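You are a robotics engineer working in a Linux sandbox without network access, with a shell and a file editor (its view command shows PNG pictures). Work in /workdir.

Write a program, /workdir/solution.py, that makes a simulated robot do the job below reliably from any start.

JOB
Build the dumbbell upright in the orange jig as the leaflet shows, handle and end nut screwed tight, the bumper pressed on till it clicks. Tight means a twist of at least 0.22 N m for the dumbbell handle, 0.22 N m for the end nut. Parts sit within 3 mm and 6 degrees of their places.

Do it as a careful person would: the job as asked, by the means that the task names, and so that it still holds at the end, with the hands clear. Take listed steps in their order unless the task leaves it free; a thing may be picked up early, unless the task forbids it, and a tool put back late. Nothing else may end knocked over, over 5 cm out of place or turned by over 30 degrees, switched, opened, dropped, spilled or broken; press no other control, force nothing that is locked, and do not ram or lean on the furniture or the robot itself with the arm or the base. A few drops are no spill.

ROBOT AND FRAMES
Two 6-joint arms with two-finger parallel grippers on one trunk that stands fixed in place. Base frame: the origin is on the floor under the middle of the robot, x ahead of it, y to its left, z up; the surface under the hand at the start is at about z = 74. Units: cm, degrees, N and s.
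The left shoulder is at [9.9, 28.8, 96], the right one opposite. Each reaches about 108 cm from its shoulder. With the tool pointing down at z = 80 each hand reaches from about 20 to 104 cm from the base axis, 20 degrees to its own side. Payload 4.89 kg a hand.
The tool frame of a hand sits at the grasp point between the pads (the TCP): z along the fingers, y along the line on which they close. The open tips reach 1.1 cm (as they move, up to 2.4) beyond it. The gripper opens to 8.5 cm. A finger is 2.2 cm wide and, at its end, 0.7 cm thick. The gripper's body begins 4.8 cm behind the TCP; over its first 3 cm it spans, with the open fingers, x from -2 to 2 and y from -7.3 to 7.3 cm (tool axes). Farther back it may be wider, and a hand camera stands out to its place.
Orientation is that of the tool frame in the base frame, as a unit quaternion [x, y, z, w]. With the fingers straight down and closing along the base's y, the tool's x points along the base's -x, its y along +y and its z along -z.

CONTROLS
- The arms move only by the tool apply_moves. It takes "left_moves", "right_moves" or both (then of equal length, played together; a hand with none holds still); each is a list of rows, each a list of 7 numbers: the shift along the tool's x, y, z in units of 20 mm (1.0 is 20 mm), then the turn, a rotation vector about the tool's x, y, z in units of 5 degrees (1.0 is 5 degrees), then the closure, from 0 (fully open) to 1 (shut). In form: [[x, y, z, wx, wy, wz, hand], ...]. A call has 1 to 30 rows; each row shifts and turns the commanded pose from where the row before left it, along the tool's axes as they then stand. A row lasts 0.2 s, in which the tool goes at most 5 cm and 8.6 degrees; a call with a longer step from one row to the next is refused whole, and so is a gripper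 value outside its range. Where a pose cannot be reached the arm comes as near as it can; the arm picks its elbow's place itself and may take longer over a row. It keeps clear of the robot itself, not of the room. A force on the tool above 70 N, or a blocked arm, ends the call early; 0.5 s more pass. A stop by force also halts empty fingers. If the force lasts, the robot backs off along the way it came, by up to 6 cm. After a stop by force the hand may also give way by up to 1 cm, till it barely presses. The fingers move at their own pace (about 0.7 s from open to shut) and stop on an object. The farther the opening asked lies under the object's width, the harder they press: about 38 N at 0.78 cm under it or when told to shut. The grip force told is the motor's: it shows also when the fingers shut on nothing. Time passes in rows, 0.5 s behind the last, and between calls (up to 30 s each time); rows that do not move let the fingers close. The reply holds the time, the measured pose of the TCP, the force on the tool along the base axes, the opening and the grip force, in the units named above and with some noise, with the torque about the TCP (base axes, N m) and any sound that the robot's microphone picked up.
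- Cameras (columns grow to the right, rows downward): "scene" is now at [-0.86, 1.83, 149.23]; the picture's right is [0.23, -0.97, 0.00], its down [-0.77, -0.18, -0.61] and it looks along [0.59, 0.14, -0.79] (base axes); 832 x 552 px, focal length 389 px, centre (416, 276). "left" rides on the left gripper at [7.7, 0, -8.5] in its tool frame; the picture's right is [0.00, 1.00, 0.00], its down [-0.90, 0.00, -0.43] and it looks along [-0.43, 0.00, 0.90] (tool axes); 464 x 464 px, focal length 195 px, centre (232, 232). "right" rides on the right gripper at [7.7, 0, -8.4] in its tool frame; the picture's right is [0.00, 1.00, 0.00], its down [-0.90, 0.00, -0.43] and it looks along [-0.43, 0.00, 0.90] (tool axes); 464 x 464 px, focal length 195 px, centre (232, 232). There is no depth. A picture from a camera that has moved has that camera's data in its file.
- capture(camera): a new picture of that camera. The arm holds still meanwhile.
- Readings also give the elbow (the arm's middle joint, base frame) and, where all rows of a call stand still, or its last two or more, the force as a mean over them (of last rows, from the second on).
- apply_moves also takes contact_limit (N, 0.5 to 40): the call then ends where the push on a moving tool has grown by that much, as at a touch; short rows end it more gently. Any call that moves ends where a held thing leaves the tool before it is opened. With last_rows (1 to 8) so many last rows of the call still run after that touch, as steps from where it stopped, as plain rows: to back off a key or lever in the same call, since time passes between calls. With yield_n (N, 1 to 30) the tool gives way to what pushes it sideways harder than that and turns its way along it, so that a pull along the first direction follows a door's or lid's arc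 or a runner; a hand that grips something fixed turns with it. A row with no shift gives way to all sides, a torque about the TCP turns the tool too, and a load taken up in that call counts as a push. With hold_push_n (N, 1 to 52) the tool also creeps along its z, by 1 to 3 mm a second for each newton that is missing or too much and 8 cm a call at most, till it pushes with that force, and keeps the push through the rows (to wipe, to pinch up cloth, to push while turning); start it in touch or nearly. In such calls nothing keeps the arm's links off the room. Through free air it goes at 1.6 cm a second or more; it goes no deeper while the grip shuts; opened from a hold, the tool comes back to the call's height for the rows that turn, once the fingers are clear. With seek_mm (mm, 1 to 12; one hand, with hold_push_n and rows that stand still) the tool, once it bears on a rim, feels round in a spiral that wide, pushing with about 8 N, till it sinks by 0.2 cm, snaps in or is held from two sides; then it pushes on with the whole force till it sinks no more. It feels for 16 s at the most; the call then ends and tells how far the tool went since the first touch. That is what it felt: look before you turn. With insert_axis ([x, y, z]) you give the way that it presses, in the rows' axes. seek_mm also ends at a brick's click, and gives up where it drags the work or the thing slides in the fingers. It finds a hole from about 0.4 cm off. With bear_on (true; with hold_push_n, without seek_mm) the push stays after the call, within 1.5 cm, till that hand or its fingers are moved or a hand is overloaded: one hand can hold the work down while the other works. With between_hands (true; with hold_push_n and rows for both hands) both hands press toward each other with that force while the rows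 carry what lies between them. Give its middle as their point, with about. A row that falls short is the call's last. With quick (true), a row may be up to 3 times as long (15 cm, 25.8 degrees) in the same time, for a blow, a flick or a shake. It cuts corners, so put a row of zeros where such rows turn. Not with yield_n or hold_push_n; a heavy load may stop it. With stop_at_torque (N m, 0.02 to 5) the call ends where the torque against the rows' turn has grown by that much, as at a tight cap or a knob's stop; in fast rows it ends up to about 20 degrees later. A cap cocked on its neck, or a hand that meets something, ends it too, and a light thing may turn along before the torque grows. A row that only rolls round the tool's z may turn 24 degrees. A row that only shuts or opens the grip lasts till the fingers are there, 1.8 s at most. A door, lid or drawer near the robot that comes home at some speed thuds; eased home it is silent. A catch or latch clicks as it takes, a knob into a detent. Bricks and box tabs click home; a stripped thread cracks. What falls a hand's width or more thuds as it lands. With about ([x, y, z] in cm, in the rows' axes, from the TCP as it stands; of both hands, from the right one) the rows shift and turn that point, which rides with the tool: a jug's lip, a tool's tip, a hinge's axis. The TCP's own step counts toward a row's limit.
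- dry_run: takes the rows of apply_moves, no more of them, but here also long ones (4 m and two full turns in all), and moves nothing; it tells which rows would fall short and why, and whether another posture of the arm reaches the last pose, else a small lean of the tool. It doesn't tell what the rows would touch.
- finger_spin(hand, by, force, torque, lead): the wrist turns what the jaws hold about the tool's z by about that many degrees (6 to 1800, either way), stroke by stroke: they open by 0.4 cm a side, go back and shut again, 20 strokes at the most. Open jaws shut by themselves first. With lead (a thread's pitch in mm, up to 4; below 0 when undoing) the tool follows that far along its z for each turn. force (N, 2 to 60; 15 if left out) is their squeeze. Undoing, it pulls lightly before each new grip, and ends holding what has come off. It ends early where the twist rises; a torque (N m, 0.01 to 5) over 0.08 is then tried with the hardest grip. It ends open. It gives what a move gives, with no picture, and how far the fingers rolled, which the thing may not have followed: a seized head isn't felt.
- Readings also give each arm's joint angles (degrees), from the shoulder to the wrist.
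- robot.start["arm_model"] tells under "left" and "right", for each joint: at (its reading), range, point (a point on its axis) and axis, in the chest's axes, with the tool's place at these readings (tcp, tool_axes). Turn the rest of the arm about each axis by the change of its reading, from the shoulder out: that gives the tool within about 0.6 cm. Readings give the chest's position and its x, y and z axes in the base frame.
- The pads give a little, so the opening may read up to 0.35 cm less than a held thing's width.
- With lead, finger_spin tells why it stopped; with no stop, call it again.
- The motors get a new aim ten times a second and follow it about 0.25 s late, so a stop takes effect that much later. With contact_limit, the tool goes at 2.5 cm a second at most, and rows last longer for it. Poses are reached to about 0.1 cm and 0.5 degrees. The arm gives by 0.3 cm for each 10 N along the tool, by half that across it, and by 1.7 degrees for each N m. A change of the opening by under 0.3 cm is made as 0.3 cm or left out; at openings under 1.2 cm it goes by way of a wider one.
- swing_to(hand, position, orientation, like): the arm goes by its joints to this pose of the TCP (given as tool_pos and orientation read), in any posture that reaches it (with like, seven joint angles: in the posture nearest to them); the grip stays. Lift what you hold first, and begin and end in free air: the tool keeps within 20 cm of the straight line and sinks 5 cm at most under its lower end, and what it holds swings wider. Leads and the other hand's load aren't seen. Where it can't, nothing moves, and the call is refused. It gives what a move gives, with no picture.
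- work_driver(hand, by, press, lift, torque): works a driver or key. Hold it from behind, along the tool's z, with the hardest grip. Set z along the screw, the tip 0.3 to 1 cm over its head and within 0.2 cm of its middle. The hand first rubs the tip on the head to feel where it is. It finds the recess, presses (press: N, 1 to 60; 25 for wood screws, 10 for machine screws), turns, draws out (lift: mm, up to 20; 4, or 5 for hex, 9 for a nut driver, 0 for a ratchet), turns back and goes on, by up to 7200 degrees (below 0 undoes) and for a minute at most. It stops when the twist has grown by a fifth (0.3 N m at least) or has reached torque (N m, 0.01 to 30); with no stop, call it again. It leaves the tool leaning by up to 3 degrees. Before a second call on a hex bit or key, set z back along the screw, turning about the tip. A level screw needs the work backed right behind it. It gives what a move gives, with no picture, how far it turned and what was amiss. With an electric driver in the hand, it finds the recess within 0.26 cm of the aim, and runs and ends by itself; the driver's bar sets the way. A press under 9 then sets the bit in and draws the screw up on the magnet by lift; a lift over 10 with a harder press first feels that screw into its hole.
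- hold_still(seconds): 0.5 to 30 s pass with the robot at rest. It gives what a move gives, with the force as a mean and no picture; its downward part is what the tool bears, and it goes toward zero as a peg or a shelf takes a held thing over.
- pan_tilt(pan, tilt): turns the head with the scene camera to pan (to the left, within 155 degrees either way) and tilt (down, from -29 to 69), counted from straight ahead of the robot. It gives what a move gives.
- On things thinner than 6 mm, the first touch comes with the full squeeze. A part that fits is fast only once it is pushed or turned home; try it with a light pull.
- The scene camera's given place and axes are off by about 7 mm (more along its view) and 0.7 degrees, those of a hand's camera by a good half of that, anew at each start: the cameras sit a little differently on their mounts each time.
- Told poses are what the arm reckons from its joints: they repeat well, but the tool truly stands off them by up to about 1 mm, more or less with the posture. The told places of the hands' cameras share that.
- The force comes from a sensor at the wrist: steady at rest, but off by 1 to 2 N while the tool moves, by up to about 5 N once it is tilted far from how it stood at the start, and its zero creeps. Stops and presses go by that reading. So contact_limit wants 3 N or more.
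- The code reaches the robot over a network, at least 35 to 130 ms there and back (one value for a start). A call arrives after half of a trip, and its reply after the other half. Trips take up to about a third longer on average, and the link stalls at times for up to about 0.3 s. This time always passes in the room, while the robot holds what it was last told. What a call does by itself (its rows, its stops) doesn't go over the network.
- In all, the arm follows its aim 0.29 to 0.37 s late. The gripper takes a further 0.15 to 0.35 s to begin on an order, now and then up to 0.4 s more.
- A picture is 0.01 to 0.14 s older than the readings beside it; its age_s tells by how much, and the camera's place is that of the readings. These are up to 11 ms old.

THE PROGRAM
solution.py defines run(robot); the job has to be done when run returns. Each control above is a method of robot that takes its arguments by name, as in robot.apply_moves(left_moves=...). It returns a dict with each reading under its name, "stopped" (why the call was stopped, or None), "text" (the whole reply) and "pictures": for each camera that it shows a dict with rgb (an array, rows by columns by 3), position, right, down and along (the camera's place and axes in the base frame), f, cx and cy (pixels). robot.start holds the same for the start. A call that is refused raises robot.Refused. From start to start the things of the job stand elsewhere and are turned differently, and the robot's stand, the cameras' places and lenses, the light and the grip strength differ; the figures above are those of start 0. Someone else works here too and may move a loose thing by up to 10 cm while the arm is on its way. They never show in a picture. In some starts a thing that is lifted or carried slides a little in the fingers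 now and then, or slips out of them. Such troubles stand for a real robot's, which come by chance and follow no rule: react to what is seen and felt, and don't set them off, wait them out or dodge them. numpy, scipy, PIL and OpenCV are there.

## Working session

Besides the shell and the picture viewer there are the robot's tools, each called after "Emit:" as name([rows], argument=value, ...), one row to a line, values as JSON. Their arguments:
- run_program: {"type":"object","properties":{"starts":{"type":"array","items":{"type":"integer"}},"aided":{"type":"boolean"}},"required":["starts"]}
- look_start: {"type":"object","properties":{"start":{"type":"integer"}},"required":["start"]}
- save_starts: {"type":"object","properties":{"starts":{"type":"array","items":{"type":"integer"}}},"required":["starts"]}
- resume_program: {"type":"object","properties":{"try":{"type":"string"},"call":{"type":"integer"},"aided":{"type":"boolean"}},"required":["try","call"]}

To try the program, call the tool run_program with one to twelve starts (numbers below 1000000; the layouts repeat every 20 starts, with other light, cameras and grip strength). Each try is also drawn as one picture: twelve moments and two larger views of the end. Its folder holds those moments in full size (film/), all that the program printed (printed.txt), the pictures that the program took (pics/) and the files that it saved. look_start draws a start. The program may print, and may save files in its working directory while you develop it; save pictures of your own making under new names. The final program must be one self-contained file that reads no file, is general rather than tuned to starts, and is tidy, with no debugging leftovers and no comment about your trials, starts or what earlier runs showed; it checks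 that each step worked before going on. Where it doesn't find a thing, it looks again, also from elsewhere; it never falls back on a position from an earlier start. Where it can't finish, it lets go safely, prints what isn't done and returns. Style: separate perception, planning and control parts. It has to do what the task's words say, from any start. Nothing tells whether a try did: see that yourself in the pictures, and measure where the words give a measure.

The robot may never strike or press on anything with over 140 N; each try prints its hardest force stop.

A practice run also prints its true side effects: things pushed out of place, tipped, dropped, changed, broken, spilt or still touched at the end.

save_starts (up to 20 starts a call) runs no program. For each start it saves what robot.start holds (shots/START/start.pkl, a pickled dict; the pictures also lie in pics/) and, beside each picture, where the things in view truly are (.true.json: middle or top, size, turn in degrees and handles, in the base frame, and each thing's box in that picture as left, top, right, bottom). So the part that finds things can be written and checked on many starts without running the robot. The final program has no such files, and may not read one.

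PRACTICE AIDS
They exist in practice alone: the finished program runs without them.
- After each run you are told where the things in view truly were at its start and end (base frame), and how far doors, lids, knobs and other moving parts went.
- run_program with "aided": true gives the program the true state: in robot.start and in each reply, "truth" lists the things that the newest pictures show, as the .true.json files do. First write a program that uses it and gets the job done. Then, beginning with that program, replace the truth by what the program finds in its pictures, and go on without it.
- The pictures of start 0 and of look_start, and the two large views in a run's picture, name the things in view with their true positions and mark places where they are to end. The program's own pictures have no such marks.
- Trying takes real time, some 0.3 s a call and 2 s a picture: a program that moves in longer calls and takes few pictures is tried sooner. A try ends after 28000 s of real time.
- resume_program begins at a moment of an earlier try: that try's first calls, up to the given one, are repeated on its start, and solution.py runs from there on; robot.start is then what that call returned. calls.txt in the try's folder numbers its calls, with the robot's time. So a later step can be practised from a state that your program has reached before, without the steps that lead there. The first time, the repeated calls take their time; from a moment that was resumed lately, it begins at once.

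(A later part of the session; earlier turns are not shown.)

```bash
cd /workdir; wc -l src/*; cat src/20_planning.py
```

```text
   263 src/00_model.py
   351 src/10_perception.py
   216 src/11_measuring.py
   169 src/12_examining.py
   217 src/20_planning.py
   293 src/21_choices.py
   186 src/30_control.py
   143 src/31_rig.py
   133 src/32_handling.py
   320 src/40_job.py
  2291 total
# ======================================================================================
# Planning
# ======================================================================================

SIDES = {'left': 1, 'right': -1}
ARM_BASE = np.array([6.0, 42.0, 96.0])
UPPER_ARM, FOREARM, WRIST_LINK, TOOL_LENGTH, WRIST_OFFSET = 42.5, 39.2, 10.0, 24.2, 13.4
LINK_RADIUS, LOOK_DISTANCE, CARRY_LIFT = 6.0, 9.0, 4.8
CLEAR_HEIGHT = TABLE + 31.0

Posture = namedtuple('Posture', 'ok heading stretch roll shoulder elbow forearm_end wrist hand')


def park_pose(side):
    return np.array([36.0, 36.0 * SIDES[side], 120.0, 0.0, 0.0])


def tool_axes(poses):
    """The tool's axes (as columns) at these poses."""
    yaw, pitch = np.radians(poses[..., 3]), np.radians(poses[..., 4])
    c, s, cp, sp = np.cos(yaw), np.sin(yaw), np.cos(pitch), np.sin(pitch)
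    return np.stack([np.stack([-c * cp, -s * cp, sp], -1), np.stack([-s, c, 0 * c], -1),
                     np.stack([-c * sp, -s * sp, -cp], -1)], -1)


def backed(poses, distance):
    """Poses drawn back along the tool's axis."""
    poses = np.array(poses, float)
    poses[..., :3] -= distance * tool_axes(poses)[..., 2]
    return poses


def raised(poses, distance):
    return poses + np.array([0, 0, distance, 0, 0])


def posture(side, poses):
    """The elbow-up posture of an arm at each of these poses."""
    poses = np.atleast_2d(poses)
    sign, axes = SIDES[side], tool_axes(poses)
    base = ARM_BASE * [1, sign, 1]
    hand = poses[:, :3] - TOOL_LENGTH * axes[:, :, 2]
    level = hand[:, :2] - base[:2]
    heading = bearing(level) + sign * np.degrees(np.arcsin(WRIST_OFFSET / np.maximum(length(level), WRIST_OFFSET)))
    ahead, aside = lifted(unit(heading), 0.0), lifted(unit(heading + 90), 0.0)
    link = np.cross(axes[:, :, 2], aside)
    bend = np.maximum(length(link), 1e-6)
    link /= bend[:, None]
    wrist = hand - WRIST_LINK * link
    out, up = ((wrist - base) * ahead).sum(1), wrist[:, 2] - base[2]
    stretch = np.hypot(out, up)
    slope = np.arctan2(up, out) + np.arccos(
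        np.clip((UPPER_ARM ** 2 + stretch ** 2 - FOREARM ** 2) / (2 * UPPER_ARM * stretch), -1, 1))
    elbow = base + UPPER_ARM * (np.cos(slope)[:, None] * ahead + np.sin(slope)[:, None] * UP)
    roll = np.degrees(np.arctan2(-(link * axes[:, :, 1]).sum(1), -(link * axes[:, :, 0]).sum(1)))
    ok = (stretch < 80.6) & (stretch > 22) & (bend > 0.5) & (np.abs(roll) < 166) & ((link * ahead).sum(1) > 0.2)
    return Posture(ok, heading, stretch, roll, base - sign * WRIST_OFFSET * aside, elbow,
                   wrist + sign * WRIST_OFFSET * aside, wrist, hand)


def heading_at(side, xy):
    """The yaw at which a hand over this place has its last joint in the middle of its range."""
    return float(posture(side, np.array([*xy, TABLE, 0.0, 0.0])).heading[0])


def between(a, b, count):
    return [a + (b - a) * t for t in np.linspace(0, 1, count)]


def finger_spheres(opening):
    """The fingers as spheres (x, y, z, radius) in the tool frame."""
    half, tip = opening / 2, tip_reach(opening)
    one = [(x, half + out, tip - back, radius) for out, back, radius, xs in
           ((0.38, 0.4, 0.4, (-0.75, 0, 0.75)), (0.45, 1.2, 0.5, (-0.65, 0.65)), (0.7, 2.3, 0.8, (-0.5, 0.5)),
            (1.0, 3.6, 1.2, (-0.4, 0.4)), (1.4, 5.2, 1.7, (0,))) for x in xs]
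    one += [(0, 3.3 + 0.25 * opening, -6.5, 2.2), (0, 3.5 + 0.12 * opening, -9.0, 2.4)]
    return np.array([(x, side * y, z, radius) for x, y, z, radius in one for side in (1, -1)])


HAND_SPHERES = np.array([(0, 0, -7.6, 2.8), (0, 0, -9.5, 4.0), (0, 0, -12.5, 4.4), (0, 0, -15.5, 4.6),
                         (0, 0, -19.0, 4.8), (8.2, 0, -10.0, 3.4), (5.0, 0, -12.5, 3.0)])


def body_spheres(side, poses, opening, load=None):
    """Centres (per pose) and radii of spheres that cover hand, load and arm."""
    poses = np.atleast_2d(poses)
    arm = posture(side, poses)
    tool = np.concatenate([finger_spheres(opening), HAND_SPHERES] + ([] if load is None else [load]))
    centres = poses[:, None, :3] + np.einsum('nij,kj->nki', tool_axes(poses), tool[:, :3])
    links = (between(arm.hand, arm.wrist, 3) + between(arm.wrist, arm.forearm_end, 4)[1:]
             + between(arm.forearm_end, arm.elbow, 9)[1:])
    return (np.concatenate([centres, np.stack(links, 1)], 1),
            np.concatenate([tool[:, 3], np.full(len(links), LINK_RADIUS)]))


def arm_cover(side, pose, opening, load=None):
    """Spheres that cover all that a camera may see of an arm."""
    centres, radii = body_spheres(side, pose, opening, load)
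    arm = posture(side, pose)
    offset = arm.shoulder[0] - ARM_BASE * [1, SIDES[side], 1]
    upper = between(arm.shoulder[0] - offset, arm.shoulder[0], 3) + between(arm.shoulder[0], arm.elbow[0] + offset, 8)
    return np.vstack([centres[0], upper, arm.elbow]), np.r_[radii * 1.3 + 0.1, np.full(len(upper) + 1, 10.0)]


def load_spheres(part, pose):
    """A loose part as spheres in the frame of a tool that grips it at this pose."""
    centres, radii = part_spheres(part)
    return np.column_stack([(centres - pose[:3]) @ tool_axes(pose), radii])


def sliding_load(part, pose):
    """The same, with the room that a long part takes if it slides in the fingers."""
    load = load_spheres(part, pose)
    return np.vstack([load + [0, 0, slide, 0] for slide in np.linspace(0, slide_room(part.kind) - SLIDE, 3)])


class Space:
    """The free space for one arm, with or without certain parts, and with the tower as it is or will be."""

    def __init__(self, world, side, without=None, built=None):
        self.world, self.side = world, side
        others = [part for part in world.parts if part is not without]
        loose = [c for part in others for c in outline(part)]
        if world.wanted('head'):    # a grey part that is in doubt may be the tall head
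            loose += [(*part.at, 1.5, TABLE + HEAD_LENGTH) for part in others
                      if part.doubtful and part.kind in PLAIN_KINDS]
        self.cylinders = np.array(loose + [(x, y, r + 0.3, top) for x, y, r, top in world.tower(built)])
        other = 'left' if side == 'right' else 'right'
        self.other_arm = body_spheres(other, park_pose(other), 8.5)[0][0, -20:]

    def clearance(self, poses, opening, load=None):
        """The least gap to anything at each pose; very negative where the arm can't take the pose."""
        centres, radii = body_spheres(self.side, poses, opening, load)
        level = length(centres[:, :, None, :2] - self.cylinders[:, :2]) - self.cylinders[:, 2]
        gap = corner_gap(level, centres[:, :, None, 2] - self.cylinders[:, 3]).min(2)
        gap = np.minimum(gap, leaflet_gap(self.world.leaflet, centres) - np.where(radii > 1, 1.2, 0.5))
        gap = np.minimum(gap, length(centres[:, :, None] - self.other_arm).min(2) - 7.0)
        gap = np.minimum(gap, np.where(radii > 2, centres[..., 2] - TABLE, np.inf))
        return np.where(posture(self.side, poses).ok, (gap - radii - 0.5 * (radii > 2)).min(1), -50.0)

    def approach_clearance(self, poses, opening, load=None):
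        """The least gap at each pose, on the way to it along the tool's axis, and on the lift from it."""
        ways = [backed(poses, LOOK_DISTANCE * t) for t in (0, 0.15, 0.5, 1)] + [raised(poses, CARRY_LIFT)]
        return np.min([self.clearance(way, opening, load) for way in ways], 0)

    def overhang(self, poses):
        """By how much the hand, and the hand with the wrist, come too near to where walls may be."""
        centres, radii = body_spheres(self.side, poses, FULL_OPENING)
        beyond = np.maximum(radii + 1.5 - self.world.inside_walls(centres), 0)
        return beyond[:, radii < LINK_RADIUS].max(1), beyond[:, :-8].max(1)

    def route(self, start, goal, opening, load=None):
        """The poses to pass on a free way from start to goal; a load is kept low for as long as may be."""
        need = min(1.2, self.clearance(np.array([start, goal]), opening, load).min() - 0.15)
        if need < -10:
            raise Trouble('a pose is out of reach')
        high = max(start[2], goal[2], CLEAR_HEIGHT if load is None else CLEAR_HEIGHT + max(load[:, 2].max() - 2, 0))
        a, b = start[:3], goal[:3]
        ways = [[a, b]] + [[a, lifted(a[:2], z), lifted(b[:2], z), b] for z in np.linspace(max(a[2], b[2]), high, 4)]
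        round_jig = self.world.jig + 9.0 * unit(np.arange(0, 360, 30))
        for via in [a[:2], b[:2], *round_jig, *table_grid(self.world, 7.0, 14.0)]:
            ways.append([a, lifted(via, a[2]), lifted(via, b[2]), b])
            ways.append([a, lifted(via, a[2]), lifted(via, high), lifted(b[:2], high), b])
            ways.append([a, lifted(a[:2], high), lifted(via, high), lifted(via, b[2]), b])
        ways = [np.array(way) for way in ways]
        for way in sorted(ways, key=lambda way: self.way_cost(way, load is not None)):
            for poses in turning_ways(way, start, goal):
                if self.clearance(sample_way(poses), opening, load).min() >= need:
                    return poses[1:]
        raise Trouble('no free way for the arm')

    def way_cost(self, way, loaded):
        """Short ways are better; a load should not be high up, least of all over other things or near an edge."""
        legs = length(np.diff(way, axis=0))
        cost = legs.sum() + 6.0 * (legs > 0.1).sum()
        if loaded:
            points = np.array([p for a, b in zip(way, way[1:]) for p in between(a, b, 9)[1::2]])
            things = (length(points[:, None, :2] - self.cylinders[:, :2]) - self.cylinders[:, 2]).min(1)
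            exposed = (np.maximum(18 - self.world.inside_table(points[:, :2]), 0) + 2 * np.clip(5 - things, 0, 3)
                       + np.maximum(16 - leaflet_gap(self.world.leaflet, lifted(points[:, :2], TABLE)), 0))
            fall = np.maximum(points[:, 2] - TABLE - 6, 0)
            cost += (np.repeat(legs, 4) / 4 * fall * (0.25 + 0.04 * exposed)).sum()
        return cost


def corner_gap(a, b):
    """The distance to a solid whose two bounding faces are a and b away (negative inside)."""
    return np.hypot(np.maximum(a, 0), np.maximum(b, 0)) + np.minimum(np.maximum(a, b), 0)


def leaflet_gap(leaflet, points):
    offset, height = points[..., :2] - leaflet[:2], points[..., 2] - TABLE
    depth, slant = offset @ unit(leaflet[2]), np.hypot(LEAFLET_LEAN, LEAFLET_HEIGHT)
    across = np.maximum.reduce([(height * LEAFLET_LEAN - depth * LEAFLET_HEIGHT) / slant,
                                depth - LEAFLET_DEPTH, height - LEAFLET_HEIGHT])
    return corner_gap(across, np.abs(offset @ unit(leaflet[2] + 90)) - LEAFLET_WIDTH / 2)


def turning_ways(way, start, goal):
    """Poses along a way of points: turning all along it, or on one leg only."""
    way = way[np.r_[True, length(np.diff(way, axis=0)) > 0.1]]
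    if len(way) < 3:
        return [np.array([start, goal])]
    run = np.r_[0, np.cumsum(length(np.diff(way, axis=0)))]
    shares = [run / run[-1]]
    if np.abs(goal[3:] - start[3:]).max() > 15:
        shares += [np.arange(len(way)) > leg for leg in range(len(way) - 1)]
    return [np.column_stack([way, start[3:] + np.outer(share, goal[3:] - start[3:])]) for share in shares]


def sample_way(poses):
    samples = []
    for a, b in zip(poses, poses[1:]):
        samples += between(a, b, 2 + int(max(length(b[:3] - a[:3]) / 1.5, np.abs(b[3:] - a[3:]).max() / 8)))
    return np.array(samples)
```

```bash
cd /workdir; cat src/21_choices.py src/30_control.py
```

```text
# ---- choosing grasps and places ----

# `turn` is the change of pitch between taking a part and setting it down
Grasp = namedtuple('Grasp', 'part side pose opening turn gap cost')
PAD_HALF, PAD_DEPTH = 1.1, 1.2      # half the width of a pad, and how far the tips should go past a part's middle
TIP_GAP = 0.15          # between the finger tips and the ground
LOOK_ASIDE = 7.7        # how far past the stud the tool is when its camera is right over it
HOVER = 0.4             # how far above a stud a part is brought, were it to slide as far as it can
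DRAG = 6.0              # how far a part that can't be gripped is drawn
LEAST_GAP = 0.05
# turn from the arm's heading, pitch, distance, and whether the camera (not the tool) is over the jig
CALIBRATION_VIEWS = ((-120, 0, 15, 0), (-100, 0, 5, 1), (-70, 0, 9, 0), (-40, 20, 14, 0), (0, 0, 5, 1),
                     (20, -25, 14, 0), (60, 20, 12, 0), (100, 0, 5, 1), (120, 0, 10, 0))


def grasp_pose(part, yaw, pitch, ground=TABLE):
    """The pose for gripping a part; where the ground is near, the pads take it with their lower corner."""
    point = part.point(COLLAR.end + 1.5) if part.kind == 'handle' and by_stud(part) else part.middle
    room = point[2] - max(TABLE + part.rise, ground) - TIP_GAP
    if part.kind not in ('head', 'handle'):
        room = min(room - 0.15 * (part.rise > 0), PAD_DEPTH if part.tilt > 30 else 0.7)
    cos, sin = np.abs(unit(pitch))
    aside = PAD_HALF * max(1 - room / (PAD_DEPTH * cos + PAD_HALF * sin), 0) * min(abs(pitch) / 35, 1)
    depth = min((room - (PAD_HALF - aside) * sin) / cos, PAD_DEPTH)
    pose = np.array([*point, yaw, pitch])
    pose[:3] -= tool_axes(pose) @ [-np.sign(pitch) * aside, 0, tip_reach(grip_width(part)) - depth]
    return pose


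def grasp_openings(part):
    """The openings with which a part may be approached, the better first."""
    if part.kind in ('head', 'handle'):
        return [5.4, 4.6] + [2.6] * by_stud(part)
    width = 2 * SHAPES[part.kind].radius if part.askew else grip_width(part)
    return [width + 1.7, width + 0.9]


def cover_of(world, part):
    """Another part that reaches over this one, or None."""
    for other in world.parts:
        if other is not part and not other.stands and other.middle[2] > part.middle[2] - 1.5 * part.stands:
            if any(length(np.subtract(a[:2], b[:2])) < a[2] + b[2] - 0.25
                   for a in outline(part) for b in outline(other)):
                return other
    return None


def righting_turn(part):
    """By how much a part is turned toward upright in one go; all but the handle tip the last of the way themselves."""
    return part.tilt if part.kind == 'handle' or part.tilt < 30 else float(np.clip(part.tilt - 28, 30, 85))


def release_opening(grasp):
    return FULL_OPENING if grasp.part.askew else max(grasp.opening, 6.0)


def grasp_angles(part, heading, pitches, turn):
    """The (yaw, pitch, turn) of the grasps worth trying.  A leaning part is taken from its two sides."""
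    if 0 < part.tilt < 180:
        slack = [0] if part.tilt > 30 else [0, 25, -25]
        ways = [(part.yaw + back + off, sense) for back, sense in ((0, -1), (180, 1)) for off in slack]
    else:
        yaws = part.yaw + np.arange(30, 390, 60) if part.kind == 'nut' else heading + np.arange(-150, 151, 10)
        ways = list(itertools.product(yaws, (-1, 1) if turn else (0,)))
    return np.array([(heading + wrap(yaw - heading), pitch, sense * turn) for yaw, sense in ways for pitch in pitches])


def best_grasp(world, side, part, pitches=(0.0,), turn=0.0, built=None, without=None):
    """The best grasp of this arm on a part at one of these pitches, or None."""
    if cover_of(world, without or part):
        return None
    angles = grasp_angles(part, heading_at(side, part.at), pitches, turn)
    over_jig = length(part.at - world.jig) < JIG_RADIUS + 1.5 and part.middle[2] > TABLE + JIG_HEIGHT + 0.3
    poses = np.array([grasp_pose(part, yaw, pitch, TABLE + JIG_HEIGHT * over_jig) for yaw, pitch, _ in angles])
    space, arm = Space(world, side, without or part, built), posture(side, poses)
    liked_roll = 70 if part.kind in ('handle', 'nut') and part.stands else 0
    ends = np.array([angles[:, 1], angles[:, 1] + angles[:, 2]])
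    hand_out, arm_out = np.maximum(space.overhang(poses), space.overhang(backed(poses, LOOK_DISTANCE)))
    effort = (np.abs(arm.roll - liked_roll) / 60 + np.abs(ends - 0.1 * turn).max(0) / 10
              + np.maximum(arm.stretch - 76, 0) / 2 + arm_out)
    feasible = (ends[1] > (-46 if part.kind == 'handle' else -36)) & (ends[1] < 61) & (hand_out == 0)
    best = None
    for rank, opening in enumerate(grasp_openings(part)):
        gap = np.where(feasible, space.approach_clearance(poses, opening), -1.0)
        cost = effort + 2.0 * rank + 8 * np.maximum(0.8 - gap, 0) + 0.7 * np.maximum(2.5 - gap, 0)
        i = np.argmin(np.where(gap > LEAST_GAP, cost, np.inf))
        if gap[i] > LEAST_GAP and (best is None or cost[i] < best.cost):
            best = Grasp(part, side, poses[i], opening, angles[i, 2], gap[i], cost[i])
    return best


def station(world, side, step, yaws=None):
    """The pose in which this arm holds part number `step` over its stud, or None if it can't work there."""
    part, heading = Part(LEAFLET_ORDER[step], world.jig), heading_at(side, world.jig)
    space = Space(world, side, built=step)
    for yaw in heading + np.array([0, 40, -40, 80, -80]) if yaws is None else yaws:
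        held = grasp_pose(part, yaw, 0.0)
        pose = raised(held, stud_tip(step) + slide_room(part.kind) + HOVER - TABLE)
        poses = np.array([pose, stack_look(world, step, yaw), raised(pose, 2.0)])
        if (space.clearance(poses[::2], grip_width(part), load_spheres(part, held)).min() > 0.6
                and space.clearance(poses, FULL_OPENING).min() > 0.6 and posture(side, poses).stretch.max() < 79.5):
            return pose
    return None


def stack_look(world, step, yaw):
    """The pose from which a hand's camera looks straight down on the first `step` parts."""
    return np.array([*(world.jig + LOOK_ASIDE * unit(yaw)), stud_tip(step) + 3.8, yaw, 0.0])


def station_yaws(world, grasp):
    """Yaws at which to bring a gripped part to the jig, the better first."""
    part, heading, roll = grasp.part, heading_at(grasp.side, world.jig), posture(grasp.side, grasp.pose).roll[0]
    if part.kind == 'head':
        yaws = heading + wrap(grasp.pose[3] - part.yaw + world.jig_yaw + np.arange(0, 360, 60) - heading)
    else:
        yaws = heading + np.arange(-140, 141, 20)
    liked = heading + (140 if part.kind in ('handle', 'nut') else np.clip(roll, -40, 40))
    return yaws[np.argsort(np.abs(yaws - liked))]


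def seat_pose(grasp, step, axis, yaw):
    """The pose at which a gripped part would sit in its place round this axis."""
    under = (grasp.part.point(0.0) - grasp.pose[:3]) @ tool_axes(grasp.pose) * [1, 0, 1]
    pose = np.array([*axis, seat_height(step), yaw, 0.0])
    pose[:3] -= tool_axes(pose) @ under
    return pose


def direct_grasp(world, part, step, sides, built=None, without=None):
    """The best upright grasp on a part by an arm that can also fit it as number `step`, or None."""
    grasps = [best_grasp(world, side, part, built=built, without=without)
              for side in sides if part.stands and station(world, side, step) is not None]
    return min(filter(None, grasps), key=lambda grasp: grasp.cost, default=None)


def easy_later(world, part, sides, without=None):
    """Whether a part can be taken with room to spare once the handle stands in the jig."""
    step = len(LEAFLET_ORDER) - 1 - LEAFLET_ORDER[::-1].index(part.kind)
    grasp = direct_grasp(world, part, step, sides, built=step, without=without)
    return grasp is not None and grasp.gap > 0.3


def is_seated(part, world, step):
    """Whether a disc lies in its place as number `step`, or the bumper on the boss."""
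    off, above = length(part.at - world.jig), TABLE + part.rise - seat_height(step)
    if part.kind == 'bumper':
        return part.tilt < 8 and off < 0.25 and -0.3 < above < 0.9
    return part.kind in DISCS and part.tilt < 8 and off < 0.45 and abs(above) < 0.45


def choose_part(world, kind, sides):
    """Of two like discs, the lower stack gets the one that would be the harder to take later."""
    parts = world.known(kind)
    if len(parts) == 1:
        return parts[0]
    return min(parts, key=lambda part: (cover_of(world, part) is not None, easy_later(world, part, sides),
                                        -length(part.at - world.jig)))


def righting_grasps(world, part, sides, without=None):
    """The grasps with which a part can be turned toward upright, the better first."""
    turn = righting_turn(part)
    pitches = (turn / 2,) if part.kind == 'handle' and part.tilt > 60 else np.arange(-30.0, 61.0, 10.0)
    grasps = [best_grasp(world, side, part, pitches, turn, without=without) for side in sides]
    least = LEAST_GAP if part.askew else 0.3
    return sorted((grasp for grasp in grasps if grasp and grasp.gap > least), key=lambda grasp: grasp.cost)


def moving_grasps(world, part, sides):
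    """The grasps with which a part can be moved as it lies, the better first."""
    for pitches in [(0.0,)] + ([] if by_stud(part) else [(-30.0, -15.0, 15.0, 30.0, 45.0)]):
        grasps = [best_grasp(world, side, part, pitches) for side in sides]
        yield from sorted(filter(None, grasps), key=lambda grasp: grasp.cost)


def room_at(world, part, xy, avoid=()):
    """How far level points are from the other things on the table, and from the leaflet."""
    things = np.array([c for other in world.parts if other is not part for c in outline(other)]
                      + world.tower() + [(*place, 3.0, TABLE) for place in avoid])
    return ((length(xy[..., None, :] - things[:, :2]) - things[:, 2]).min(-1),
            leaflet_gap(world.leaflet, lifted(xy, TABLE)))


def free_spots(world, part, room, avoid):
    """Places on the table with about this much free room round them, the better first."""
    grid = table_grid(world, 2.5, 9.0)
    free, leaflet = room_at(world, part, grid, avoid)
    to_jig = length(grid - world.jig)
    cost = (0.15 * length(grid - part.at) + 0.2 * np.abs(to_jig - 20) + 3.0 * np.maximum(room - free, 0)
            + 0.8 * np.maximum(20 - leaflet, 0) + 0.8 * np.maximum(20 - world.inside_table(grid), 0))
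    usable = (free > 0.6 * room) & (leaflet > 7) & (to_jig > 12)
    return grid[usable][np.argsort(cost[usable])]


def set_down_at(grasp, xy, yaw):
    """The pose at which a gripped part touches the table at this place, and the part as it then settles."""
    part, pose = grasp.part, np.array([*xy, TABLE, yaw, grasp.pose[4] + grasp.turn])
    carry = tool_axes(pose) @ tool_axes(grasp.pose).T
    axis = carry @ part.axis
    tilt = np.degrees(np.arccos(np.clip(axis[2], -1, 1)))
    pose[:3] += resting_height(part.kind, tilt) * UP - carry @ (part.middle - grasp.pose[:3])
    cos, sin = np.abs(unit(pose[4]))
    pose[2] = max(pose[2], TABLE + tip_reach(grip_width(part)) * cos + PAD_HALF * sin)
    settled = 0.0 if tilt < 50 else 180.0 if tilt > 130 else 90.0
    moved = Part(part.kind, xy, bearing(axis) if settled == 90 else part.yaw + yaw - grasp.pose[3], settled)
    moved.doubtful = part.askew
    return moved, pose


def anywhere(_):
    return True


def plan_move(world, grasp, suits=anywhere, avoid=()):
    """Where and how to set a gripped part down so that suits(moved part) holds: (moved part, pose) or None."""
    part, side = grasp.part, grasp.side
    space, load, opening = Space(world, side, part), load_spheres(part, grasp.pose), release_opening(grasp)
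    room = 10.0 if part.kind == 'handle' or part.tilt > 30 else SHAPES[part.kind].radius + 4.5
    stays_lying = part.tilt > 30 and not grasp.turn
    roll = 0 if abs(grasp.turn) > 30 else np.clip(posture(side, grasp.pose).roll[0], -90, 90)
    rolls = [60, -60, 90, -90, 20, -20, 120, -120] if stays_lying else roll + np.array([0, 25, -25, 50, -50])
    for xy in free_spots(world, part, room, avoid)[:150]:
        options = [set_down_at(grasp, xy, heading_at(side, xy) + roll) for roll in rolls]
        poses = np.array([pose for _, pose in options])
        gap = np.minimum(space.approach_clearance(poses, opening), space.clearance(poses, opening, load))
        free = (gap > (0.3 if part.askew else 1.0)) & (space.overhang(backed(poses, LOOK_DISTANCE))[1] == 0)
        for i in np.flatnonzero(free)[:8 if stays_lying else 1]:
            if suits(options[i][0]):
                return options[i]
    return None


def plan_drag(world, part, sides):
    """An arm, the pose at which its shut fingers rest on a part, and a shift into the open; or None."""
    centres, radii = part_spheres(part)
    tops = centres[:, 2] + radii
    top = lifted(centres[tops > tops.max() - 0.15, :2].mean(0), tops.max())
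    shifts = DRAG * unit(np.arange(0, 360, 15))
    ways = part.at + np.linspace(0.25, 1, 4)[:, None, None] * shifts
    room = np.min([*room_at(world, part, ways), world.inside_table(ways) - 10], 0)
    shift = np.r_[shifts[np.argmax(room.mean(0))], 0, 0, 0]
    options = []
    for side in sides if part.rise < 2.0 else ():
        space, heading = Space(world, side, part), heading_at(side, part.at)
        poses = backed([[*top, heading + turn, pitch] for turn in range(-150, 151, 15) for pitch in (0, -20, 20, 35)],
                       tip_reach(0))
        gap = np.minimum(space.approach_clearance(poses, 0.0), space.clearance(poses + shift, 0.0))
        hand_out, arm_out = space.overhang(poses)
        cost = np.abs(poses[:, 4]) / 20 + np.abs(poses[:, 3] - heading) / 150 + arm_out - np.minimum(gap, 1.5)
        options += [(cost[i], side, poses[i]) for i in np.flatnonzero((gap > -0.5) & (hand_out == 0))]
    return (*min(options, key=lambda option: option[0])[1:], shift) if options else None


def calibration_poses(world, side):
    """Poses from which this arm's camera sees the jig from many sides, as it will see parts and the stack."""
    space, heading, poses = Space(world, side), heading_at(side, world.jig), []
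    lowest = TABLE if world.known('head') else TABLE + HEAD_LENGTH + 2.5
    for turn, pitch, distance, aside in CALIBRATION_VIEWS:
        options = np.array([backed([*(world.jig + aside * LOOK_ASIDE * unit(heading + turn + more)), TABLE + JIG_HEIGHT,
                                    heading + turn + more, pitch - lean], distance + up)
                            for lean in (0, 20, 35) for up in (0, 4) for more in (0, 20, -20)])
        good = np.flatnonzero((space.clearance(options, FULL_OPENING) > 2.5) & (options[:, 2] > lowest))
        if len(good):
            poses.append(options[good[0]])
    return poses


def examining_poses(world, sides, point):
    """An arm, and the poses from which its camera sees a point from several sides."""
    def poses_of(side):
        space, heading, poses = Space(world, side), heading_at(side, point[:2]), []
        for turn in (-125, -40, 45, 130):
            options = np.array([backed([*point, heading + turn + more, pitch], distance) for distance in (10, 14, 19)
                                for pitch in (-15, 0, 20, 40) for more in (0, 25, -25)])
            good = np.flatnonzero((space.clearance(options, FULL_OPENING) > 1.8) & (space.overhang(options)[1] == 0))
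            poses += [options[i] for i in good[:1]]
        return poses
    nearest_first = sorted(sides, key=lambda side: -SIDES[side] * point[1])
    return max(((side, poses_of(side)) for side in nearest_first), key=lambda option: len(option[1]))


def search_poses(world, sides, start):
    """Arms and poses from which their cameras see the whole table, beginning round a place."""
    for xy in sorted(table_grid(world, 18.0, 12.0), key=lambda xy: length(xy - start)):
        for side in sorted(sides, key=lambda side: -SIDES[side] * xy[1]):
            pose = np.array([*xy, CLEAR_HEIGHT, heading_at(side, xy), 0.0])
            space = Space(world, side)
            if space.clearance(pose, FULL_OPENING)[0] > 1.5 and space.overhang(pose)[1][0] == 0:
                yield side, pose
                break


# ======================================================================================
# Control
# ======================================================================================

GIVE = 0.05             # cm by which an arm gives for each newton along its tool


def has_clicked(sounds):
    return 'snap' in sounds or 'click' in sounds


class Astray(Trouble):
    """A part is not where it should be; it was last known to be at this place."""

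    def __init__(self, kind, place, how):
        super().__init__(f'the {kind} part {how}')
        self.kind, self.place = kind, place


class Stuck(Trouble):
    """A gripped part does not come off the stack."""

    def __init__(self, grasp):
        super().__init__(f'the {grasp.part.kind} part is fast on the stack')
        self.grasp = grasp


class Arm:
    """One arm with its gripper and camera.  Keeps track of the pose that it was last told."""

    def __init__(self, robot, side):
        self.robot, self.side = robot, side
        self.mount = np.zeros(6)        # the correction of the camera's mount
        self.offset = np.zeros(3)       # from the arm's own reckoning to the world's
        self.hold = None                # the grasp with which it holds a loose part
        self.told_opening = FULL_OPENING
        self.heard = ''                 # the sounds since this was last cleared
        self.read(robot.start)
        self.take_pose_as_told()

    def read(self, reply):
        side = self.side
        self.position = np.array(reply[side + '_tool_pos'], float) + self.offset
        self.axes = Rotation.from_quat(reply[side + '_orientation']).as_matrix()
        self.force = np.array(reply.get(side + '_mean force', reply[side + '_force']), float)
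        self.torque = np.array(reply[side + '_ft_torque'], float)
        self.opening = reply[side + '_opening']
        self.stopped = reply.get('stopped')
        self.heard += ''.join(line for line in reply.get('text', '').lower().split('\n') if line.startswith('heard'))

    def take_pose_as_told(self):
        self.told_position, self.told_axes = self.position.copy(), self.axes.copy()
        yaw = bearing(self.axes[:2, 1]) - 90
        pitch = np.degrees(np.arctan2(self.axes[2, 0], -self.axes[2, 2]))
        self.pose = np.array([*self.position, yaw, pitch])
        heading = posture(self.side, self.pose).heading[0]
        self.pose[3] = heading + wrap(yaw - heading)

    def calibrate(self, mount, shift):
        self.mount, self.offset = mount, self.offset + shift
        self.position = self.position + shift
        self.take_pose_as_told()

    @property
    def roll_angle(self):
        return posture(self.side, self.pose).roll[0]

    @property
    def load(self):
        return self.hold and sliding_load(self.hold.part, self.hold.pose)

    def at_height(self, z):
        return np.array([*self.pose[:2], z, *self.pose[3:]])

    def picture(self):
        return self.robot.capture(camera=self.side)['pictures'][self.side]

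    # ---- moves ----

    def row(self, shift=(0, 0, 0), turn=(0, 0, 0)):
        closure = np.clip(1 - self.told_opening / FULL_OPENING, 0, 1)
        return [float(v) for v in (*np.divide(shift, 2.0), *np.divide(turn, 5.0), closure)]

    def play(self, rows, **options):
        """Runs rows, in as many calls as they need.  True if nothing stopped them."""
        for first in range(0, len(rows), 30):
            try:
                self.read(self.robot.apply_moves(**{self.side + '_moves': rows[first:first + 30]}, **options))
            except self.robot.Refused as refusal:
                self.take_pose_as_told()
                raise Trouble(f'a move was refused: {refusal}') from refusal
            if self.stopped:
                self.take_pose_as_told()
            self.check_hold()
            if self.stopped:
                return False
        return True

    def rows_to(self, goal, step, turn):
        start = np.array([*self.told_position, *self.pose[3:]])
        count = max(1, int(np.ceil(max(length(goal[:3] - start[:3]) / step, length(goal[3:] - start[3:]) / turn))))
        rows = []
        for pose in between(start, goal, count + 1)[1:]:
            axes = tool_axes(pose)
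            rows.append(self.row((pose[:3] - self.told_position) @ self.told_axes,
                                 Rotation.from_matrix(self.told_axes.T @ axes).as_rotvec(degrees=True)))
            self.told_position, self.told_axes = pose[:3], axes
        self.pose = goal.copy()
        return rows

    def move(self, goal, step=4.5, turn=7.0, settle=0, **options):
        """Goes straight toward a pose.  True if the call was not stopped on the way."""
        rows = self.rows_to(np.array(goal, float), step, turn)
        if not self.play(rows + [self.row()] * settle, **options):
            return False
        miss = self.position - self.told_position
        twist = Rotation.from_matrix(self.told_axes.T @ self.axes).as_rotvec()
        if length(miss) > 0.6 or length(twist) > 0.05:
            self.take_pose_as_told()
        elif settle:
            self.told_position = self.told_position + miss / 2
            self.told_axes = self.told_axes @ Rotation.from_rotvec(twist / 2).as_matrix()
        return True

    def go(self, goal, **options):
        """A move through free air."""
        if not self.move(goal, **options):
            raise Trouble(f'the {self.side} arm was stopped: {self.stopped}')
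        if length(self.position - goal[:3]) > 2.0:
            raise Trouble(f'the {self.side} arm fell short')

    def go_exactly(self, goal):
        for _ in range(3):
            if length(self.position[:2] - goal[:2]) < 0.05 and length(self.pose - goal) < 0.05:
                return
            self.go(goal, step=2.5, settle=1)

    def touch(self, goal, limit=5.0):
        """Goes gently toward a pose.  True if something was touched on the way."""
        return not self.move(goal, step=0.45, contact_limit=limit)

    def push(self, force, rows=8, **options):
        """Pushes along the tool with this force, then eases off.  Returns the height at which it pushed."""
        self.play([self.row()] * rows, hold_push_n=force, **options)
        height = self.position[2]
        for _ in range(5):
            if self.force[2] > 3.0:
                self.play([self.row(shift=(0, 0, -GIVE * self.force[2]))])
        self.take_pose_as_told()
        return height

    def roll(self, degrees, rate, **options):
        """Turns about the tool's axis, clockwise seen from above, at this many degrees a row.  True if not stopped."""
        count = int(np.ceil(abs(degrees) / rate))
        done = self.play([self.row(turn=(0, 0, degrees / count))] * count, **options)
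        if done:
            self.told_axes = self.told_axes @ Rotation.from_rotvec([0, 0, degrees], degrees=True).as_matrix()
            self.pose[3] -= degrees
        return done

    # ---- fingers ----

    def set_opening(self, opening):
        self.told_opening = float(np.clip(opening, 0, FULL_OPENING))
        self.play([self.row()])

    def grip(self, width, more=0.0, soft=False):
        """Shuts, on a soft thing only a little.  True if a thing of this width, or up to `more` wider, is held."""
        self.set_opening(width - 0.9 if soft else 0.0)
        return self.has(width) and self.opening < width + more + 0.3

    def has(self, width):
        return self.opening > max(width - 0.8, self.told_opening + 0.15)

    def check_hold(self):
        if self.hold and (not self.has(grip_width(self.hold.part)) or 'left the tool' in (self.stopped or '')):
            kind, self.hold = self.hold.part.kind, None
            self.take_pose_as_told()
            raise Astray(kind, self.position[:2], 'slipped out of the fingers')

    def release(self, opening):
        self.hold = None
        self.set_opening(opening)
        self.take_pose_as_told()
```

```bash
cd /workdir; cat src/31_rig.py src/32_handling.py
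```

```text
class Rig:
    """The robot in its work place: getting about and looking."""

    def __init__(self, robot):
        self.robot, self.world = robot, World()
        self.arms = {side: Arm(robot, side) for side in SIDES}
        self.sides = []                         # the arms whose cameras are calibrated
        self.scene_offset = np.zeros(3)

    def log(self, *_):
        pass

    def travel(self, arm, goal, opening=None):
        for other in self.arms.values():
            if other is not arm:
                self.park(other)
        self.follow_route(arm, goal, opening)

    def follow_route(self, arm, goal, opening=None):
        width = arm.opening if opening is None else max(opening, arm.opening)
        route = Space(self.world, arm.side).route(arm.pose, goal, width, arm.load)
        if opening is not None:
            arm.told_opening = opening
        for leg, pose in enumerate(route, 1):
            arm.go(pose, step=3.5 if arm.hold else 4.5, settle=int(leg == len(route)))

    def park(self, arm):
        if length(arm.pose[:3] - park_pose(arm.side)[:3]) > 3:
            self.follow_route(arm, park_pose(arm.side))

    def scene_view(self):
        view = View(self.robot.capture(camera='scene')['pictures']['scene'], np.zeros(6), self.scene_offset)
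        for arm in self.arms.values():
            view.hide_spheres(*arm_cover(arm.side, arm.pose, arm.opening))
        view.read_colours(lifted(level_grid((40, -25), (85, 35), 1.0), TABLE))
        return view

    def hand_view(self, arm, table_only=True):
        """A picture of the hand's camera; with table_only, the leaflet and the jig are left out of it."""
        world, view = self.world, View(arm.picture(), arm.mount, arm.offset)
        view.hide_spheres(*arm_cover(arm.side, arm.pose, arm.opening))
        past_the_hand = view.seen.copy()
        view.hide_leaflet(world.leaflet)
        view.hide_cylinders(world.tower(), 0.1)
        grid = table_grid(world, 1.5, 3.0)
        view.read_colours(lifted(grid[length(grid - view.position[:2]) < 45], TABLE))
        if not table_only:
            view.seen = past_the_hand
        return view

    def find_work_place(self):
        """Finds the table, the leaflet and the jig, if need be with the head turned."""
        world, (pan, tilt) = self.world, self.robot.start['head pan, tilt']
        for arm in self.arms.values():
            arm.go(arm.at_height(max(arm.pose[2], CLEAR_HEIGHT + 3)))
            arm.go(park_pose(arm.side))
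        for turn in (None, (pan + 15, tilt - 5), (pan - 15, tilt - 5), (0, 45)):
            if turn:
                self.robot.pan_tilt(pan=turn[0], tilt=turn[1])
            view = self.scene_view()
            world.table = find_table(view)
            world.leaflet = find_leaflet(view, table_grid(world, 1.0, 5.0))
            if world.leaflet is not None:
                view.hide_leaflet(world.leaflet)
                world.jig = find_jig(view, table_grid(world, 0.5, 3.0))
                if world.jig is not None:
                    world.jig_yaw = find_tabs([view], world.jig, np.arange(0, 180, 4))
                    return take_stock(view, world)
        raise Trouble('the jig or the leaflet was not found')

    def calibrate(self):
        """Calibrates each hand's camera on the empty jig, and with that finds the jig exactly."""
        world = self.world
        for side in sorted(SIDES, key=lambda side: -SIDES[side] * world.jig[1]):
            arm, views = self.arms[side], []
            try:
                for pose in calibration_poses(world, side):
                    self.travel(arm, pose)
                    views.append(self.hand_view(arm, table_only=False))
                mount, jig, quality = calibrate(views, world.jig)
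            except Trouble as trouble:
                print(f'the {side} camera is not calibrated: {trouble}')
                continue
            if quality < 0.6:
                continue
            if not self.sides:
                shift = jig[:2] - world.jig
                for xy in [world.jig, world.table, world.leaflet[:2], self.scene_offset[:2]]:
                    xy += shift
                for part in world.parts:
                    part.at = part.at + shift
                world.jig_yaw = find_tabs(views, world.jig, jig[3] + np.arange(0, 180, 60))
            arm.calibrate(mount, lifted(world.jig, TABLE) - jig[:3])
            self.sides.append(side)
        if not self.sides:
            raise Trouble('no hand camera could be calibrated')

    def survey(self):
        for arm in self.arms.values():
            self.park(arm)
        view = self.scene_view()
        take_stock(view, self.world)
        return view

    def examine(self, sought, reach=3.5):
        """Looks from several sides at the place of a part that may lie anyhow, and enters what is there."""
        world, views = self.world, []
        side, poses = examining_poses(world, self.sides, sought.middle)
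        for pose in poses:
            self.travel(self.arms[side], pose, FULL_OPENING)
            views.append(self.hand_view(self.arms[side], table_only=False))
        found = read_place(views, world, sought, reach) if len(views) > 1 else []
        self.log('found', *[(p.kind, p.at, round(p.yaw), round(p.tilt), round(p.rise, 2), round(p.score, 1)) for p in found])
        if sought in world.parts:
            world.parts.remove(sought)
        mistaken = [other for part in found for other in world.known(part.kind) if length(other.at - part.at) > 3.0]
        for part in found:
            world.add(part)
        if all(part.kind != sought.kind for part in found):
            world.refuted.append((sought.kind, sought.at))
            for other in mistaken[:1]:
                world.add(Part(sought.kind, other.at, doubtful=True))

    def sweep(self, start):
        """Views of the table: the scene camera's, then those of the hands' cameras all over it."""
        yield self.survey()
        for side, pose in search_poses(self.world, self.sides, start):
            self.travel(self.arms[side], pose, FULL_OPENING)
            yield self.hand_view(self.arms[side])

    def search(self, kind, start):
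        """Looks for one more part of this kind, beginning round a place."""
        world, count = self.world, len(self.world.known(kind))
        for view in self.sweep(start):
            for xy in find_strays(view, world, kind)[:3]:
                if len(world.known(kind)) <= count:
                    self.examine(Part(kind, xy, tilt=90.0 * (kind == 'handle')), reach=9.0 if kind == 'handle' else 4.0)
            if len(world.known(kind)) > count:
                return
        world.refuted.clear()
        raise NotFound(f'a {kind} part is missing')


class Handler(Rig):
    """Taking loose parts, and setting them down where and how they are easier to take."""

    def look_closely(self, grasp, choose):
        """Measures a part from close by.  Returns the grasp that choose() then gives."""
        part = grasp.part
        for _ in range(3):
            arm, expected = self.arms[grasp.side], part.at
            self.travel(arm, backed(grasp.pose, LOOK_DISTANCE), grasp.opening)
            view = self.hand_view(arm)
            if part not in follow_parts(view, self.world) or not looks_its_kind(view, part, self.world):
                part.doubtful = True
                raise Trouble(f'the {part.kind} part is not as it was seen')
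            grasp = choose()
            if grasp is None:
                raise Trouble(f'there is no room to grip the {part.kind} part')
            if length(part.at - expected) < 2.0:
                return grasp
        raise Trouble(f'the {part.kind} part does not hold still')

    def take(self, grasp, choose):
        """Grips a part and lifts it.  Returns the arm that has it."""
        part = grasp.part
        if not part.askew:
            grasp = self.look_closely(grasp, choose)
        arm, before = self.arms[grasp.side], backed(grasp.pose, LOOK_DISTANCE)
        if length(arm.pose[:3] - before[:3]) > 2.6 or length(arm.pose[3:] - before[3:]) > 12:
            self.travel(arm, before, grasp.opening)
        arm.told_opening = grasp.opening
        arm.go(backed(grasp.pose, 7.0 if part.kind == 'handle' else 4.5), step=2.5, settle=1)
        part.doubtful = True
        if arm.touch(grasp.pose, limit=6.0) and length(arm.position - grasp.pose[:3]) > 0.3:
            raise Trouble(f'the fingers met something above the {part.kind} part')
        grasp = grasp._replace(pose=np.array([*arm.position, *grasp.pose[3:]]))
        if not arm.grip(grip_width(part), 0.7 * part.askew, soft=part.kind == 'bumper'):
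            arm.set_opening(grasp.opening)
            raise Trouble(f'the fingers did not close on the {part.kind} part')
        self.world.parts.remove(part)
        arm.hold = grasp
        self.lift(arm)
        return arm

    def lift(self, arm):
        """Lifts the held part; from the stack with care, and till it is above the stud."""
        world = self.world
        if length(arm.pose[:2] - world.jig) > JIG_RADIUS:
            return arm.go(raised(arm.pose, CARRY_LIFT), step=1.6)
        over = max(cylinder[3] for cylinder in world.tower()) + SLIDE + HOVER + (arm.load[:, 2] + arm.load[:, 3]).max()
        if arm.pose[2] < over and arm.touch(arm.at_height(over), limit=10.0):
            grasp = arm.hold
            arm.release(grasp.opening)
            raise Stuck(grasp)

    def set_down(self, arm, suits=anywhere):
        """Sets the held part down on a free place, if possible on one that suits; else where it was taken."""
        world, grasp, avoid = self.world, arm.hold, []
        while True:
            moved, pose = (plan_move(world, grasp, suits, avoid) or plan_move(world, grasp, avoid=avoid)
                           or (grasp.part, grasp.pose))
            if arm.pose[2] < pose[2] + CARRY_LIFT - 1:
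                arm.go(arm.at_height(pose[2] + CARRY_LIFT), step=2.0)
            self.travel(arm, raised(pose, CARRY_LIFT))
            arm.touch(raised(pose, -0.3), limit=4.0)
            if arm.position[2] < pose[2] + slide_room(moved.kind) + 0.3 or len(avoid) > 1:
                break
            avoid.append(moved.at)
            arm.go(raised(pose, CARRY_LIFT), step=1.5)
        arm.release(release_opening(grasp))
        world.parts.append(moved)
        arm.go(backed(arm.pose, LOOK_DISTANCE), step=2.5)

    def move_part(self, grasps, suits, insist=True):
        """Moves a part with the first of grasps() that leads to a free place; with insist, to one that suits."""
        def choose():
            needed = suits if insist else anywhere
            return next((grasp for grasp in grasps() if plan_move(self.world, grasp, needed)), None)
        grasp = choose()
        if grasp:
            self.set_down(self.take(grasp, choose), suits)
        return grasp is not None

    def relay(self, part, suits):
        """Moves a part as it lies to a free place that suits.  False if that can't be done."""
        return self.move_part(lambda: moving_grasps(self.world, part, self.sides), suits)

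    def set_right(self, part, suits):
        """Turns a part toward upright, or else moves it or a neighbour so that this can be done."""
        world, sides = self.world, self.sides
        if not (self.move_part(lambda: righting_grasps(world, part, sides), suits, insist=False)
                or self.relay(part, lambda moved: righting_grasps(world, moved, sides, without=part))):
            self.make_room(part)

    def make_room(self, part):
        """Moves away a neighbour of a part that can't be gripped, or else draws that part into the open."""
        cover = cover_of(self.world, part)
        for other in sorted(self.world.parts, key=lambda other: (other is not cover, length(other.at - part.at)))[:4]:
            if other is part or length(other.at - part.at) > 16:
                continue
            if self.relay(other, lambda moved: length(moved.at - part.at) > 14):
                return
        self.drag(cover or part)

    def drag(self, part):
        """Draws a part along the table with the shut fingers pressed lightly on it."""
        plan = plan_drag(self.world, part, self.sides)
        part.doubtful = True
        if plan is None:
            raise Trouble(f'the {part.kind} part is out of reach')
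        side, pose, shift = plan
        arm = self.arms[side]
        self.travel(arm, backed(pose, LOOK_DISTANCE), 0.0)
        arm.go(backed(pose, 2.5), step=2.5, settle=1)
        if arm.touch(backed(pose, -1.0), limit=4.0):
            self.world.upset, self.world.refuted = True, []
            arm.move(arm.pose + shift, step=0.3, hold_push_n=4.0)
            arm.take_pose_as_told()
            part.at = part.at + 0.7 * shift[:2]
        arm.go(backed(arm.pose, LOOK_DISTANCE), step=2.0)

    def stage_one(self):
        """Moves one part that would be hard to reach past the upright handle.  False if there is none to move."""
        world, sides = self.world, self.sides
        for part in world.parts:
            if part.kind == 'handle' or cover_of(world, part):
                continue

            def suits(moved):
                return easy_later(world, moved, sides, without=part)
            if not part.askew and not easy_later(world, part, sides) and self.relay(part, suits):
                return True
        return False
```

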